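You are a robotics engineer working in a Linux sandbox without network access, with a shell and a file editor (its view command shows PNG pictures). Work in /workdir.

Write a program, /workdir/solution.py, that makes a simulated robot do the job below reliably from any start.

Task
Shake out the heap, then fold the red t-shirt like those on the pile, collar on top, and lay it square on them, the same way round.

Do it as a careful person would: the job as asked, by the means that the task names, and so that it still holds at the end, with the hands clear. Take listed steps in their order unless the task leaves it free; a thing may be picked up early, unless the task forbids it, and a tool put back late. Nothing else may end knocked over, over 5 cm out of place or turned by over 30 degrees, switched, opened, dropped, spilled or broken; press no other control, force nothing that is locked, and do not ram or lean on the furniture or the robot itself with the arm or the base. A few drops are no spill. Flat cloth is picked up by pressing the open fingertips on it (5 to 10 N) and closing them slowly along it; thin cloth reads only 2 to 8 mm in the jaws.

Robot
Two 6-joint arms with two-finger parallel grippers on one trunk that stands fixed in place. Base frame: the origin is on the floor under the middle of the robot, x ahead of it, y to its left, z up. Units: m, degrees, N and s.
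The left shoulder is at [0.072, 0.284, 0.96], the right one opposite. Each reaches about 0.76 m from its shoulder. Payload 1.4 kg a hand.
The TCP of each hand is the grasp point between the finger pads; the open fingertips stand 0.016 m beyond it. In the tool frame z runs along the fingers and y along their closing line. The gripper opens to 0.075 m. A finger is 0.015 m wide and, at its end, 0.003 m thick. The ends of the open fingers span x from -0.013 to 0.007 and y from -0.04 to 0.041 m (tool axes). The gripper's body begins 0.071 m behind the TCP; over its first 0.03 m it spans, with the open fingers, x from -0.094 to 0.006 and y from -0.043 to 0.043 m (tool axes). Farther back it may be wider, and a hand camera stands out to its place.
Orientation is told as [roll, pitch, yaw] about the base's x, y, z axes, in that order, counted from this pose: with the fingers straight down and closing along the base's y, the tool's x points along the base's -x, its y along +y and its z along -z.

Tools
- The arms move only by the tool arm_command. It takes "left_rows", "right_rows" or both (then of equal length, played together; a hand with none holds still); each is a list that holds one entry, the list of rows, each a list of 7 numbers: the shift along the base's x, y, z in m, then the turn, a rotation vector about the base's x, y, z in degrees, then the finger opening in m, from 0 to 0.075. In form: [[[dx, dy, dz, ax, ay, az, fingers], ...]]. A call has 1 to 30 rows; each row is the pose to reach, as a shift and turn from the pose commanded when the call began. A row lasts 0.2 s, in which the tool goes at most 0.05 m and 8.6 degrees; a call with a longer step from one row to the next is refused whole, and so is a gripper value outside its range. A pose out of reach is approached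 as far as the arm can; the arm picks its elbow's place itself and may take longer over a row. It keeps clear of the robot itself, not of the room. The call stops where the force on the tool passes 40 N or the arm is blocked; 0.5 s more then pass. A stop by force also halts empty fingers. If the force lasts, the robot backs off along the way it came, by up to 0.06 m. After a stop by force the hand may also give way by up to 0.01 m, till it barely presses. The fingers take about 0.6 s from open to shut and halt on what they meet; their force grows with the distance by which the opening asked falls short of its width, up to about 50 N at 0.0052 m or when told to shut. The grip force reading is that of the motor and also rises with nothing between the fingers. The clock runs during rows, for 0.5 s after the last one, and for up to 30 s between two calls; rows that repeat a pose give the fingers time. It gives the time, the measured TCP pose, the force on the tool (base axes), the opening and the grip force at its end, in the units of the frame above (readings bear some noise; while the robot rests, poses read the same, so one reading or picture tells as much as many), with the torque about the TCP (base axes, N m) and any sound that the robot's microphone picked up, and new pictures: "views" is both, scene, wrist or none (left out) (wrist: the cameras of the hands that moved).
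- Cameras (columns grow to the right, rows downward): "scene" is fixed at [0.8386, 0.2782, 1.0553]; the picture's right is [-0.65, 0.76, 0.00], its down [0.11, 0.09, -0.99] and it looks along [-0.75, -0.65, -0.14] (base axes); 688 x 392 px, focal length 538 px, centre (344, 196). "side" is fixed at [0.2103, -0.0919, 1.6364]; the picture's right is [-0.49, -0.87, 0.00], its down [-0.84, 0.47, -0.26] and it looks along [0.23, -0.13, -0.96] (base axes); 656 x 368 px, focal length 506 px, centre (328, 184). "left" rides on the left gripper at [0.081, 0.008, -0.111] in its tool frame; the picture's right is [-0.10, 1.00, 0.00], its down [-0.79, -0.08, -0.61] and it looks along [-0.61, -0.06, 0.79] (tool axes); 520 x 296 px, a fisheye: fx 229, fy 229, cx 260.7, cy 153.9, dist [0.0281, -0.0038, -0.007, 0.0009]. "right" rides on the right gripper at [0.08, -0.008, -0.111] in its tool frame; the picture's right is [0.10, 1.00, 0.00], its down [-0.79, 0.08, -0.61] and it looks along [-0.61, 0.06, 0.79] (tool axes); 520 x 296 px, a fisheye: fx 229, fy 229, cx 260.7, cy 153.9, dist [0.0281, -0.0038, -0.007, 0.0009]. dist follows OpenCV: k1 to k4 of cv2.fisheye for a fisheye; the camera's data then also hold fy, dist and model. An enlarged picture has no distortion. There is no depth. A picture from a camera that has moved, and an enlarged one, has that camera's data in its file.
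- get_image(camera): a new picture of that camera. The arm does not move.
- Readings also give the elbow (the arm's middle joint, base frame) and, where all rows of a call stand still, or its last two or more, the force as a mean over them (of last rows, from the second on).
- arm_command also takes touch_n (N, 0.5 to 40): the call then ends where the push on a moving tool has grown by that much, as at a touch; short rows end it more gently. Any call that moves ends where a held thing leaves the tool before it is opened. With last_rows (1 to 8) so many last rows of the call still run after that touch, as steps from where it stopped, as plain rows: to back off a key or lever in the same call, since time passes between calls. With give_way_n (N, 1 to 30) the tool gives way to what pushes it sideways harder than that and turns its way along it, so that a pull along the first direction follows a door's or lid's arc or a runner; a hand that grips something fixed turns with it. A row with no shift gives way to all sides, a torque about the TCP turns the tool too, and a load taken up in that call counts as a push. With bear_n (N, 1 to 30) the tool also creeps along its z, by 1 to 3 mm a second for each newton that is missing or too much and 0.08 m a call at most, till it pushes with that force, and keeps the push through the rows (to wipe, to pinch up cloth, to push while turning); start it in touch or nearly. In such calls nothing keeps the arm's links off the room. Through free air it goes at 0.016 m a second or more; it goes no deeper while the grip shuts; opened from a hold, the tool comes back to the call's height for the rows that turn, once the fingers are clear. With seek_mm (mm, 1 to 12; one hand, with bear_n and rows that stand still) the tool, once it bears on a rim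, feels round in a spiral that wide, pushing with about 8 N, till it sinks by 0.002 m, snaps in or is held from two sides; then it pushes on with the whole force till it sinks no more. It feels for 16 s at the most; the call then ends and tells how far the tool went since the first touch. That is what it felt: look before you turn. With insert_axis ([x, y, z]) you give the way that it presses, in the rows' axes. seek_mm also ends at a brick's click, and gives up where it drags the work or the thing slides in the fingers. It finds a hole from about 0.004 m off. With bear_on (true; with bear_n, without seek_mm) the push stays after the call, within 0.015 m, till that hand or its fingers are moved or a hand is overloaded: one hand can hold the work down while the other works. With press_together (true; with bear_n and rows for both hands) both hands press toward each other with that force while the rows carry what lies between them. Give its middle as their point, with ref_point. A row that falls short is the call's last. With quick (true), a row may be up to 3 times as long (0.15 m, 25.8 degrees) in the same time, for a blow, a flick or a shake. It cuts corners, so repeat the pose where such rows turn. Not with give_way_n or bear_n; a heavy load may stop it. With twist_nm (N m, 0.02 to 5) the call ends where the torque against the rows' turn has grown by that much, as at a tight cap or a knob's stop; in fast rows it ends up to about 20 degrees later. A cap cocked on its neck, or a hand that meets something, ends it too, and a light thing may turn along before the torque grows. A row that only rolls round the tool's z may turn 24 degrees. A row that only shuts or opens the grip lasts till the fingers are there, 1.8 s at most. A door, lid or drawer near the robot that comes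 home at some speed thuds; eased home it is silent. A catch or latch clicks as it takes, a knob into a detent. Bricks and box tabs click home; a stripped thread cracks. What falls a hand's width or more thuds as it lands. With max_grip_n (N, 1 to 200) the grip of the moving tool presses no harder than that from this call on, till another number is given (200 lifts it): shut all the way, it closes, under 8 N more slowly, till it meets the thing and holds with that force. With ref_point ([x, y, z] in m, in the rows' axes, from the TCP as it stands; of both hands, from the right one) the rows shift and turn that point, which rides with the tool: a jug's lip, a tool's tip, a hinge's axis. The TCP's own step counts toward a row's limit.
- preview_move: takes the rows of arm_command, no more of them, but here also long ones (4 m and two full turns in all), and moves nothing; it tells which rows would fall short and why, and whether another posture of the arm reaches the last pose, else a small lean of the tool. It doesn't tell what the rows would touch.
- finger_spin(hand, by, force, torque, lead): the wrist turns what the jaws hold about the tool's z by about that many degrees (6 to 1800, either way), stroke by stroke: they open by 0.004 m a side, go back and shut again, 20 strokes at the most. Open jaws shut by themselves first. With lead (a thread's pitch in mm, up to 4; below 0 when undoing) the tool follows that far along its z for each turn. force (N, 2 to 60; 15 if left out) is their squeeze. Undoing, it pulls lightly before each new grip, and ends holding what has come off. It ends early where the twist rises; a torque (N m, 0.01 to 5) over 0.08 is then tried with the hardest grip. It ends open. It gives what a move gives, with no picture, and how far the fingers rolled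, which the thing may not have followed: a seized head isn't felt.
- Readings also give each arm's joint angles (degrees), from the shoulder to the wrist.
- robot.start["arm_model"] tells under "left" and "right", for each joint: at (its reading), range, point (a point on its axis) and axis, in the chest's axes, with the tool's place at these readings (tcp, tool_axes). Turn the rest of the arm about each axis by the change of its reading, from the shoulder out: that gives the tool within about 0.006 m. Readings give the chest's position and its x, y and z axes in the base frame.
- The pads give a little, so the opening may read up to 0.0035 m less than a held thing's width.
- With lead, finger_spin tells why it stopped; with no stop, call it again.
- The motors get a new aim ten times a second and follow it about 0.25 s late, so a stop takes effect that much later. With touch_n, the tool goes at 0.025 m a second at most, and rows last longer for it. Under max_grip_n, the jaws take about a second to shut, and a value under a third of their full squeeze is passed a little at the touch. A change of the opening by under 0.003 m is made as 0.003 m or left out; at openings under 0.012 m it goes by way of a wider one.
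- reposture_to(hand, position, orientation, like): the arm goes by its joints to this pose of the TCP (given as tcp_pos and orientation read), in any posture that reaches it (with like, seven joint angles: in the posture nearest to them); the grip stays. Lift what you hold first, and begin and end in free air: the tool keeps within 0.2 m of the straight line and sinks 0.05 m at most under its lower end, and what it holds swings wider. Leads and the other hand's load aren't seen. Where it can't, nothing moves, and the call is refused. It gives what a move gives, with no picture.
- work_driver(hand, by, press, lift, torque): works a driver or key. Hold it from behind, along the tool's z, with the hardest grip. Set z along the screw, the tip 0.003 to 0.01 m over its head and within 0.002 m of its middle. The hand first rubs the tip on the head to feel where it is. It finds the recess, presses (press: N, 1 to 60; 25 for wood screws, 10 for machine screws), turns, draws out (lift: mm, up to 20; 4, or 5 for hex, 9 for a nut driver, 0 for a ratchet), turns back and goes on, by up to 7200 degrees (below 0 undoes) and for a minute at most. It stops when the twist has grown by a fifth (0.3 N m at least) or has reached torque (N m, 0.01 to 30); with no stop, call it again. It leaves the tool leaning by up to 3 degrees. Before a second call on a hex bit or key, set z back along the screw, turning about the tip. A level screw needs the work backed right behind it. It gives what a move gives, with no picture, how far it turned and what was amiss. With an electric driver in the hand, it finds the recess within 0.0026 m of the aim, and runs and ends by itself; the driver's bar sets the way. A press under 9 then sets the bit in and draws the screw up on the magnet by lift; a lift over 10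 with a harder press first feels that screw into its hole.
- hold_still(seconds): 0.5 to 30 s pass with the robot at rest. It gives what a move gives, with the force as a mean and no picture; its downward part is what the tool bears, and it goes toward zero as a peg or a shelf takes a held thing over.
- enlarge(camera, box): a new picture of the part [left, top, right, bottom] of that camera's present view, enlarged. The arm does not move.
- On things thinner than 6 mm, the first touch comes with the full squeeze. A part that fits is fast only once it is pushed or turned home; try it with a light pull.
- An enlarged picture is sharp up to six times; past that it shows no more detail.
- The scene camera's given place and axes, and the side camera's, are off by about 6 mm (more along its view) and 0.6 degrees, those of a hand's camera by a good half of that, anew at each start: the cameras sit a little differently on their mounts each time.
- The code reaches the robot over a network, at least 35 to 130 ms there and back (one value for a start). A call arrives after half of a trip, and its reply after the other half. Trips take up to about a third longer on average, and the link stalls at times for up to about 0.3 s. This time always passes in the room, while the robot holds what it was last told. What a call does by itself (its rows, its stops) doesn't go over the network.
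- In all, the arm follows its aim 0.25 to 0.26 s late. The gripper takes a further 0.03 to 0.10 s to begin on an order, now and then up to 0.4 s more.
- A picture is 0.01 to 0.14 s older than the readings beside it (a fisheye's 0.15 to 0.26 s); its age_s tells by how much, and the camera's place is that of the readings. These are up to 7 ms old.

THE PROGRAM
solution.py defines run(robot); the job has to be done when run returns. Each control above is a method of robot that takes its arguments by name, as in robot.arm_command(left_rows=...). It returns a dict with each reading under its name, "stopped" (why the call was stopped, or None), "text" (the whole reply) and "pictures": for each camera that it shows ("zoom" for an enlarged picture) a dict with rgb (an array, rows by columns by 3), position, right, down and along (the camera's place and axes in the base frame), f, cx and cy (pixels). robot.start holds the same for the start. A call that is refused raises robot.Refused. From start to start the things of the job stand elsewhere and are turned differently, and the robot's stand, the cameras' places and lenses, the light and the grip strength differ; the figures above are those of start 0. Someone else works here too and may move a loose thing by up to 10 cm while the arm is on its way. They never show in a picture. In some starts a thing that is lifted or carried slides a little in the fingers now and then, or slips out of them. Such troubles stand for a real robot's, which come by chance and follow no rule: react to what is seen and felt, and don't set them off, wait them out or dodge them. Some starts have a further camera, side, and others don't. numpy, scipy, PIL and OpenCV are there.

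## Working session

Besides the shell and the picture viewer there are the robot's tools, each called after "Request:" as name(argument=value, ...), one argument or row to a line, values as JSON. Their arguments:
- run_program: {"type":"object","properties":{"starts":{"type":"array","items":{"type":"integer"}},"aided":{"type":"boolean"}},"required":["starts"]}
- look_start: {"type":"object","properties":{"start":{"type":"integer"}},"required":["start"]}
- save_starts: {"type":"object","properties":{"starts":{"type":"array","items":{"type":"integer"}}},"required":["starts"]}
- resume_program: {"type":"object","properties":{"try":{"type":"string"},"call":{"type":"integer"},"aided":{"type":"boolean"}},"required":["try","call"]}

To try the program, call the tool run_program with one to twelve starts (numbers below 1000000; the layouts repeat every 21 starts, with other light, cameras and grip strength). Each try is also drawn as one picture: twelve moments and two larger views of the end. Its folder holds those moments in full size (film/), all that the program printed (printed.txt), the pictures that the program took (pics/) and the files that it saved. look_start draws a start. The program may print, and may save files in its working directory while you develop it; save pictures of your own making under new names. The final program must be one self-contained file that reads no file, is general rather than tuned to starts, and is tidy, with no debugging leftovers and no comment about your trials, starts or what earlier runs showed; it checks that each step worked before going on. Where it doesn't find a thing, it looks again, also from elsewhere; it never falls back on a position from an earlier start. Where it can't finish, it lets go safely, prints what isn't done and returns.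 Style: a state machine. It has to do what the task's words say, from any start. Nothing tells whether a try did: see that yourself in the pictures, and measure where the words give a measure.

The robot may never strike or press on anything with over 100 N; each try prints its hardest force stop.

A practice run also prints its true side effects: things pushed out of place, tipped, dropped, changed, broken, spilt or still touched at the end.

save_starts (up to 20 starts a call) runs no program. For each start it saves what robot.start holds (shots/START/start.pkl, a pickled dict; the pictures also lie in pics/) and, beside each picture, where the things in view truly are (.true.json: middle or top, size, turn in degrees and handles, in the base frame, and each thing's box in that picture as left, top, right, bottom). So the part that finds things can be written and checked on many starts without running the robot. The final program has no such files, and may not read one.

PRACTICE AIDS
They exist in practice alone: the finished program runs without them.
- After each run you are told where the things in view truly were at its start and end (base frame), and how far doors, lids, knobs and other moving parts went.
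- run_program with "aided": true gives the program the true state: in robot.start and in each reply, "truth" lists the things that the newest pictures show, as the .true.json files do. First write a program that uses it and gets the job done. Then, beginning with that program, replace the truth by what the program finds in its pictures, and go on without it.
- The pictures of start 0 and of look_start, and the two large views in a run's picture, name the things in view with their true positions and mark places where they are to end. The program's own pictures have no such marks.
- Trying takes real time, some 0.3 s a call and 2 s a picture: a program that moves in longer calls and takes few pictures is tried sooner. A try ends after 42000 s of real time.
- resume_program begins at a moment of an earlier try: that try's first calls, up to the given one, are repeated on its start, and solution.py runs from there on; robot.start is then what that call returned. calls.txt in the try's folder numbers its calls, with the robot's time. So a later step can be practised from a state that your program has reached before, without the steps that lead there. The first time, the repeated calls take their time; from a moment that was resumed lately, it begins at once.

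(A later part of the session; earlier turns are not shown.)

View /workdir/view/a.jpg

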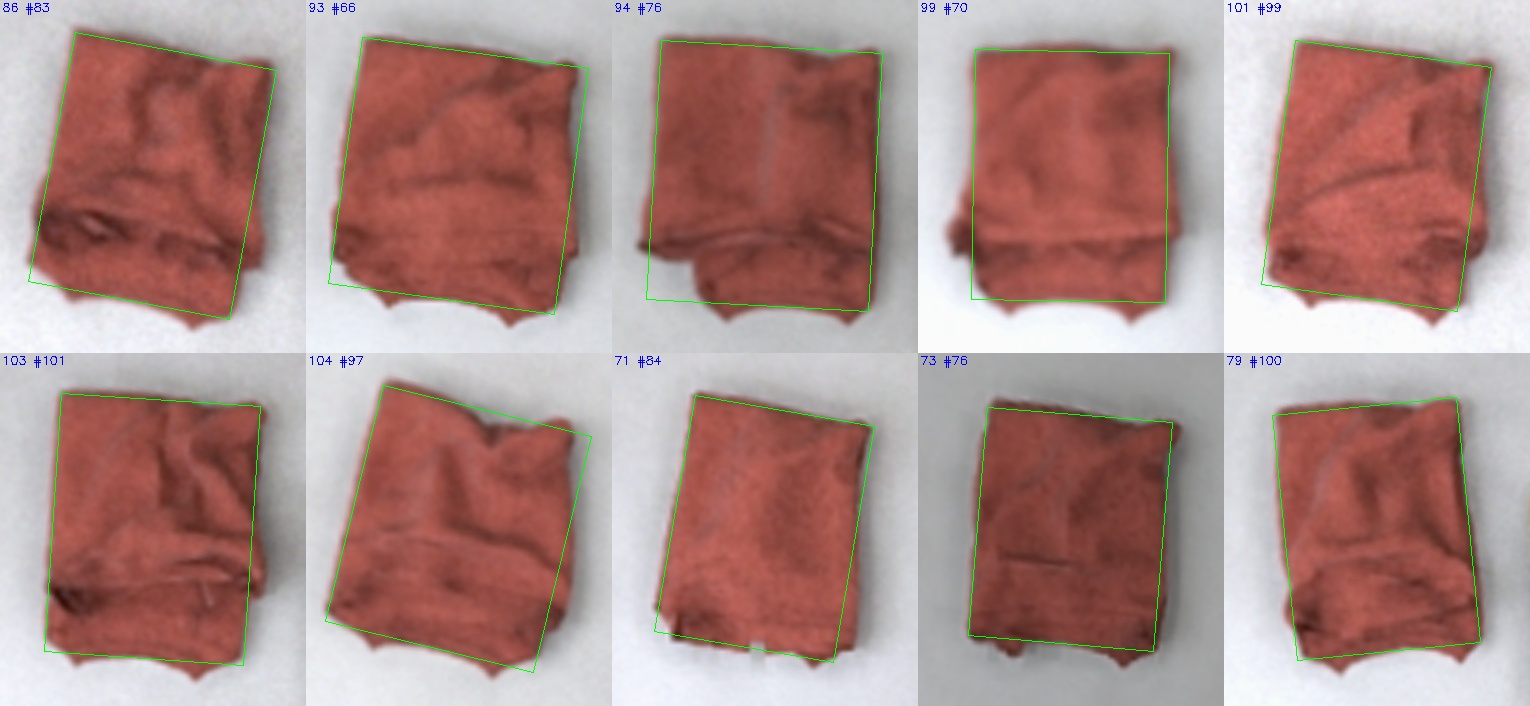

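```bash
cd /workdir; for s in 94 104 99 101; do echo "--- $s"; awk '/== stack/{c++} c>=1&&c<=2' runs/030_start$s/log.txt | grep -v "truth [bcy]" | cut -c1-230 | head -16; done
```

```text
--- 94
== stack call 75 t 266 min 77
#76 t268.5 9s | r [ 0.354 -0.04   1.343] F[ 0  0 -2] w0.0 g41 
     truth red [0.533, 0.002, 0.753] [[0.446, 0.085, 0.743], [0.437, -0.039, 0.755], [0.526, -0.05, 0.752], [0.527, -0.028, 0.779]] [0.406, -0.005, 0.742] 0.29 0.786
    find_cloth . . -> area 0.041 len 0.240 hem 0.00
    find_parcel <prog.TopView object at 0x7f80c0cfb9d0> -> Box([ 0.52   0.01  86.876] [0.188 0.22 ])
  > lay_on_pile . . Box([  0.52    0.01  176.876] [0.22  0.188]) 0.740 Box([ 0.438 -0.229  1.741] [0.198 0.167])
#77 t272.9 18s | l [0.618 0.096 0.816] F[-1  2  2] w35.0 g0 | r [ 0.607 -0.09   0.816] F[-5 -2  0] w35.0 g0 
     truth red [0.533, 0.002, 0.753] [[0.446, 0.085, 0.743], [0.437, -0.039, 0.755], [0.526, -0.05, 0.752], [0.527, -0.028, 0.779]] [0.406, -0.005, 0.742] 0.29 0.786
     truth folded yellow [0.443, -0.228, 0.771] -89.0 0
     truth folded blue t [0.441, -0.236, 0.75] -91.0 0
    offset left [0.624 0.085 0.748] [ 0.004 -0.   ]
    offset right [ 0.615 -0.075  0.748] [ 0.004 -0.   ]
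#78 t275.4 63s | l [0.629 0.092 0.763] F[-6  1  4] w35.0 g0 | r [ 0.622 -0.087  0.763] F[ 0 -1  4] w35.0 g0 
#79 t278.3 134s | l [0.617 0.096 0.763] F[-7  1 -1] w0.0 g41 | r [ 0.611 -0.088  0.765] F[ 7  1 -4] w4.0 g10 
stack: the left hand caught no cloth
#80 t280.3 58s | l [0.608 0.124 0.864] F[ 8 -2 -1] w30.0 g0 | r [ 0.603 -0.118  0.871] F[ 6  2 -1] w30.0 g0 
--- 104
== stack call 96 t 327 min 117
#97 t329.0 8s | r [ 0.336 -0.02   1.35 ] F[-1 -1 -2] w0.0 g36 
     truth red [0.514, 0.031, 0.754] [[0.424, 0.096, 0.748], [0.415, -0.013, 0.759], [0.511, 0.052, 0.751], [0.483, 0.031, 0.76]] [0.399, 0.054, 0.742] 0.27 0.793
    find_cloth . . -> area 0.038 len 0.246 hem 0.00
    find_parcel <prog.TopView object at 0x7fe6458e7750> -> Box([ 0.501  0.029 76.189] [0.183 0.207])
  > lay_on_pile . . Box([  0.501   0.029 166.189] [0.207 0.183]) 0.740 Box([ 0.419 -0.23   4.464] [0.204 0.169])
#98 t333.8 17s | l [0.598 0.101 0.813] F[-5  1  1] w49.6 g0 | r [ 0.569 -0.078  0.817] F[-9 -3  0] w50.3 g0 
     truth red [0.514, 0.031, 0.754] [[0.424, 0.096, 0.748], [0.415, -0.013, 0.759], [0.511, 0.052, 0.751], [0.483, 0.031, 0.76]] [0.399, 0.054, 0.742] 0.27 0.793
     truth folded yellow [0.426, -0.229, 0.771] -86.0 0
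     truth folded blue t [0.428, -0.236, 0.75] -89.0 0
    offset left [0.605 0.085 0.748] [ 0.005 -0.001]
    offset right [ 0.567 -0.069  0.748] [-0.001  0.   ]
#99 t336.3 47s | l [0.609 0.098 0.763] F[-4  2  4] w49.6 g0 | r [ 0.572 -0.075  0.763] F[ 2 -2  4] w50.0 g0 
#100 t339.5 117s | l [0.599 0.1   0.766] F[ 4 -1 -1] w0.0 g40 | r [ 0.566 -0.077  0.772] F[ 0 -1 -2] w6.5 g19 
stack: the left hand caught no cloth
#101 t341.4 58s | l [0.59  0.133 0.868] F[ 8 -2  0] w29.9 g0 | r [ 0.554 -0.107  0.875] F[3 1 0] w30.3 g0 
--- 99
== stack call 69 t 248 min 78
#70 t250.7 9s | r [ 0.343 -0.03   1.351] F[-2 -2 -6] w0.0 g34 
     truth red [0.504, 0.01, 0.754] [[0.404, 0.081, 0.769], [0.431, -0.037, 0.752], [0.479, 0.047, 0.753], [0.485, 0.001, 0.759]] [0.384, 0.01, 0.742] 0.27 0.79
    find_cloth . . -> area 0.037 len 0.230 hem 0.00
    find_parcel <prog.TopView object at 0x7f5a019abc50> -> Box([ 0.488  0.006 88.951] [0.165 0.212])
  > lay_on_pile . . Box([  0.488   0.006 178.951] [0.212 0.165]) 0.740 Box([ 0.418 -0.229  3.442] [0.203 0.166])
#71 t255.1 16s | l [0.589 0.084 0.816] F[-4  1  0] w34.9 g0 | r [ 0.585 -0.07   0.818] F[-6 -1  0] w34.9 g0 
     truth red [0.504, 0.01, 0.754] [[0.404, 0.081, 0.769], [0.431, -0.037, 0.752], [0.479, 0.047, 0.753], [0.485, 0.001, 0.759]] [0.384, 0.01, 0.742] 0.27 0.79
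     truth folded yellow [0.427, -0.224, 0.771] -87.0 0
     truth folded blue t [0.428, -0.232, 0.75] -90.0 0
    offset left [0.585 0.074 0.748] [ 0.006 -0.   ]
    offset right [ 0.583 -0.067  0.748] [0.004 0.   ]
#72 t257.7 57s | l [0.597 0.079 0.763] F[4 0 5] w35.3 g0 | r [ 0.592 -0.068  0.765] F[-3 -1  5] w35.3 g0 
#73 t270.3 512s | l [0.588 0.083 0.768] F[ 4  0 -2] w3.2 g7 | r [ 0.586 -0.07   0.779] F[-8 -3  0] w5.0 g50 
#74 t277.1 279s | l [ 0.372 -0.145  0.88 ] F[ 3 -5  0] w2.9 g6 | r [ 0.378 -0.312  0.885] F[ 3  1 -1] w5.0 g50 
#75 t281.0 165s | l [ 0.295 -0.031  0.941] F[ 0 -5 -1] w34.6 g0 | r [ 0.302 -0.317  0.901] F[ 0 -3 -2] w34.9 g0 
--- 101
== stack call 98 t 336 min 116
#99 t338.2 8s | r [ 0.336 -0.023  1.349] F[-1 -2 -5] w0.0 g42 
     truth red [0.509, 0.031, 0.754] [[0.41, 0.087, 0.747], [0.418, -0.007, 0.753], [0.47, 0.047, 0.761], [0.467, 0.004, 0.757]] [0.392, 0.042, 0.742] 0.26 0.788
    find_cloth . . -> area 0.037 len 0.236 hem 0.00
    find_parcel <prog.TopView object at 0x7fa71676fc50> -> Box([ 0.497  0.035 82.196] [0.168 0.209])
  > lay_on_pile . . Box([  0.497   0.035 172.196] [0.209 0.168]) 0.740 Box([ 0.422 -0.22   3.666] [0.203 0.169])
#100 t342.8 16s | l [0.59  0.104 0.808] F[ 4 -2 -1] w50.0 g0 | r [ 0.573 -0.06   0.816] F[-5 -2  0] w49.6 g0 
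     truth red [0.509, 0.031, 0.754] [[0.41, 0.087, 0.747], [0.418, -0.007, 0.753], [0.47, 0.047, 0.761], [0.467, 0.004, 0.757]] [0.392, 0.042, 0.742] 0.26 0.788
     truth folded yellow [0.43, -0.22, 0.771] -87.0 0
     truth folded blue t [0.43, -0.228, 0.75] -90.0 0
    offset left [0.594 0.095 0.748] [ 0.005 -0.001]
    offset right [ 0.574 -0.048  0.748] [ 0.004 -0.   ]
#101 t345.3 53s | l [0.601 0.101 0.769] F[4 0 4] w50.0 g0 | r [ 0.581 -0.056  0.759] F[-10  -3   4] w49.6 g0 
#102 t348.4 128s | l [0.592 0.102 0.774] F[-5  1 -2] w6.8 g21 | r [ 0.576 -0.056  0.774] F[-4  0  0] w7.6 g26 
#103 t355.2 232s | l [ 0.372 -0.143  0.88 ] F[ 2 -4  1] w6.4 g19 | r [ 0.38  -0.309  0.882] F[ 1 -1  0] w7.2 g24 
#104 t359.6 115s | l [ 0.285 -0.026  0.939] F[ 0 -5 -1] w35.6 g0 | r [ 0.293 -0.312  0.899] F[ 0 -1 -2] w35.2 g0 
```

```bash
cd /workdir; cat show.py; python3 show.py 3 520 030_start94:77:left 030_start104:98:left 030_start99:71:left 030_start94:77:right 030_start104:98:right 030_start101:100:left; for s in 94 104; do echo "--- $s"; awk '/== stack/{c++} c>=2' runs/030_start$s/log.txt | grep -E "^#|offset left|lay_on" | grep -E " l \[|offset|lay_on" | cut -c1-110 | head -24; done
```

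```text
"""show.py cols width run:call:cam ...   (call may be negative or * for all; cam may be *) -> view/a.jpg"""
import sys; sys.path.insert(0,'/workdir/src')
from base import *
cols,W=int(sys.argv[1]),int(sys.argv[2]); ims=[]; cache={}
for spec in sys.argv[3:]:
    run,call,cam=spec.split(':'); L=cache.setdefault(run,None) or load(run); cache[run]=L
    S=[(n,k,c) for n,_,_,r in L for k,c in r.get('pictures',{}).items() if cam=='*' or k in cam.split(',')]
    if call!='*':
        S=[s for x in call.split(',') for s in([S[int(x)]] if int(x)<0 else [s for s in S if s[0]==int(x)])]
    for n,k,c in S:
        im=c['rgb'][...,::-1].copy(); s=W/im.shape[1]
        im=cv2.resize(im,None,fx=s,fy=s,interpolation=cv2.INTER_AREA if s<1 else cv2.INTER_CUBIC)[:,:W]
        cv2.putText(im,f'{run} {n} {k}',(4,14),0,.45,(255,255,0),1); ims.append(im)
rows=[]
for i in range(0,len(ims),cols):
    r=ims[i:i+cols]; H=max(x.shape[0] for x in r); M=np.zeros((H,W*cols,3),np.uint8)
    for j,x in enumerate(r): M[:x.shape[0],j*W:j*W+x.shape[1]]=x
    rows.append(M)
cv2.imwrite('/workdir/view/a.jpg',np.vstack(rows))
--- 94
#81 t284.1 14s | l [0.376 0.356 1.206] F[2 0 3] w0.0 g41 | r [ 0.359 -0.039  1.34 ] F[1 2 2] w0.0 g41 
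  > lay_on_pile . . Box([  0.526   0.012 175.486] [0.221 0.186]) 0.740 Box([ 0.438 -0.229  1.741] [0.198 0.167
#82 t288.5 16s | l [0.627 0.095 0.813] F[-5  1  0] w35.0 g0 | r [ 0.615 -0.089  0.814] F[-7 -1  1] w35.0 g0 
    offset left [0.633 0.084 0.748] [ 0.006 -0.   ]
#83 t291.0 48s | l [0.64  0.09  0.763] F[-5  2  6] w35.0 g0 | r [ 0.628 -0.086  0.765] F[3 1 3] w35.0 g0 
#84 t294.0 130s | l [0.627 0.094 0.762] F[ 2  0 -2] w0.0 g40 | r [ 0.616 -0.088  0.769] F[-6 -1 -1] w3.4 g53 
#85 t296.2 50s | l [0.623 0.123 0.869] F[ 8 -2 -1] w30.0 g0 | r [ 0.611 -0.117  0.88 ] F[7 2 0] w30.4 g0 
#86 t300.0 13s | l [0.376 0.357 1.204] F[-1  0 -2] w0.0 g41 | r [ 0.359 -0.04   1.343] F[ 1 -1  1] w0.0 g41 
  > lay_on_pile . . Box([  0.532   0.011 175.331] [0.222 0.188]) 0.740 Box([ 0.438 -0.229  1.741] [0.198 0.167
#87 t304.4 15s | l [0.632 0.093 0.815] F[-1  1  2] w35.0 g0 | r [ 0.616 -0.094  0.815] F[-6 -1  0] w35.0 g0 
    offset left [0.639 0.082 0.748] [ 0.004 -0.   ]
#88 t306.9 45s | l [0.644 0.09  0.764] F[-7  2  6] w34.8 g0 | r [ 0.631 -0.089  0.763] F[-5 -2  4] w35.0 g0 
#89 t309.9 132s | l [0.632 0.094 0.762] F[ 6 -1 -2] w0.0 g40 | r [ 0.619 -0.091  0.767] F[ 8  2 -2] w4.0 g11 
#90 t311.8 46s | l [0.622 0.124 0.865] F[-8  1 -2] w30.0 g0 | r [ 0.609 -0.122  0.876] F[ 7  1 -1] w30.0 g0 
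#91 t315.6 15s | l [0.373 0.355 1.206] F[ 0  0 -2] w0.0 g41 | r [ 0.363 -0.042  1.34 ] F[2 1 2] w0.0 g41 
  > lay_on_pile . . Box([  0.537   0.008 176.01 ] [0.222 0.187]) 0.740 Box([ 0.438 -0.229  1.741] [0.198 0.167
#92 t320.0 15s | l [0.638 0.09  0.814] F[-1  0  0] w35.0 g0 | r [ 0.623 -0.092  0.815] F[-6 -1  0] w35.0 g0 
    offset left [0.643 0.081 0.748] [ 0.004 -0.   ]
#93 t322.5 41s | l [0.647 0.087 0.764] F[-6  1  4] w35.0 g0 | r [ 0.637 -0.089  0.764] F[-1 -1  4] w35.0 g0 
#94 t325.4 142s | l [0.634 0.091 0.761] F[ 1  0 -3] w0.0 g36 | r [ 0.626 -0.091  0.765] F[ 6  2 -2] w3.1 g53 
#95 t327.6 61s | l [0.626 0.123 0.869] F[ 8 -2 -1] w30.0 g0 | r [ 0.614 -0.119  0.869] F[-2  0 -3] w30.2 g0 
#96 t331.3 15s | l [0.372 0.358 1.207] F[ 0 -1 -2] w0.0 g42 | r [ 0.362 -0.044  1.342] F[1 1 2] w0.0 g38 
  > lay_on_pile . . Box([  0.539   0.008 175.304] [0.223 0.188]) 0.740 Box([ 0.438 -0.229  1.741] [0.198 0.167
#97 t335.7 16s | l [0.642 0.091 0.812] F[-3  0  1] w35.0 g0 | r [ 0.624 -0.095  0.813] F[-5 -2  1] w35.0 g0 
--- 104
#102 t345.4 11s | l [0.373 0.354 1.204] F[-1 -1 -2] w0.0 g40 | r [ 0.34  -0.023  1.347] F[1 0 1] w0.0 g40 
  > lay_on_pile . . Box([  0.512   0.029 161.969] [0.207 0.184]) 0.740 Box([ 0.419 -0.23   4.464] [0.204 0.169
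#103 t350.2 12s | l [0.618 0.094 0.815] F[1 1 1] w50.3 g0 | r [ 0.569 -0.084  0.819] F[-2 -1  0] w50.3 g0 
    offset left [0.62  0.078 0.748] [ 0.009 -0.002]
#104 t352.6 32s | l [0.626 0.091 0.765] F[-2  2  4] w50.3 g0 | r [ 0.574 -0.082  0.764] F[-2 -3  6] w50.0 g0 
#105 t355.7 101s | l [0.616 0.093 0.767] F[ 3  0 -2] w0.0 g40 | r [ 0.568 -0.083  0.77 ] F[ 0  0 -2] w6.8 g24 
#106 t357.8 51s | l [0.606 0.124 0.862] F[ 8 -1 -1] w29.9 g0 | r [ 0.552 -0.113  0.876] F[-7  0 -2] w29.9 g0 
#107 t362.0 13s | l [0.375 0.355 1.205] F[1 0 0] w0.0 g40 | r [ 0.344 -0.029  1.349] F[ 1 -2 -2] w0.0 g40 
  > lay_on_pile . . Box([  0.528   0.027 156.125] [0.207 0.185]) 0.740 Box([ 0.419 -0.23   4.464] [0.204 0.169
#108 t367.0 14s | l [0.637 0.082 0.818] F[0 0 1] w50.0 g0 | r [ 0.572 -0.09   0.819] F[-5 -1  0] w50.3 g0 
    offset left [0.64  0.065 0.748] [ 0.011 -0.003]
#109 t369.5 33s | l [0.648 0.077 0.766] F[-6  2  5] w50.0 g0 | r [ 0.576 -0.089  0.765] F[-5 -1  5] w50.0 g0 
#110 t372.9 105s | l [0.634 0.082 0.763] F[-3  1 -1] w0.0 g40 | r [ 0.57  -0.09   0.769] F[-2  0 -1] w7.1 g25 
#111 t374.9 44s | l [0.625 0.114 0.857] F[10 -2 -1] w29.9 g0 | r [ 0.559 -0.121  0.877] F[1 1 0] w30.3 g0 
#112 t379.3 11s | l [0.375 0.354 1.207] F[0 0 1] w0.0 g40 | r [ 0.349 -0.034  1.353] F[ 1 -2 -2] w0.0 g40 
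  > lay_on_pile . . Box([  0.541   0.025 148.932] [0.209 0.186]) 0.740 Box([ 0.419 -0.23   4.464] [0.204 0.169
#113 t384.4 13s | l [0.656 0.067 0.812] F[-2  1  2] w49.6 g0 | r [ 0.579 -0.096  0.819] F[-5 -2  1] w50.3 g0 
    offset left [0.658 0.048 0.748] [ 0.01  -0.004]
#114 t386.9 28s | l [0.671 0.06  0.766] F[-4  2  4] w49.6 g0 | r [ 0.582 -0.096  0.765] F[ 1 -1  5] w50.3 g0 
#115 t390.2 102s | l [0.66  0.063 0.762] F[ 8 -1 -2] w0.0 g36 | r [ 0.572 -0.096  0.768] F[ 0  0 -3] w7.1 g22 
#116 t392.2 50s | l [0.653 0.098 0.853] F[-3  0 -1] w29.9 g0 | r [ 0.574 -0.126  0.882] F[6 1 0] w30.3 g0 
#117 t396.8 15s | l [0.376 0.355 1.205] F[ 0 -1 -1] w0.0 g40 | r [ 0.352 -0.037  1.349] F[ 1 -1 -1] w0.0 g40 
  > lay_on_pile . . Box([  0.549   0.02  144.052] [0.209 0.186]) 0.740 Box([ 0.419 -0.23   4.464] [0.204 0.169
#118 t402.0 16s | l [0.668 0.053 0.812] F[ 0 -1  1] w50.3 g0 | r [ 0.573 -0.103  0.816] F[-5 -1  0] w50.3 g0 
```

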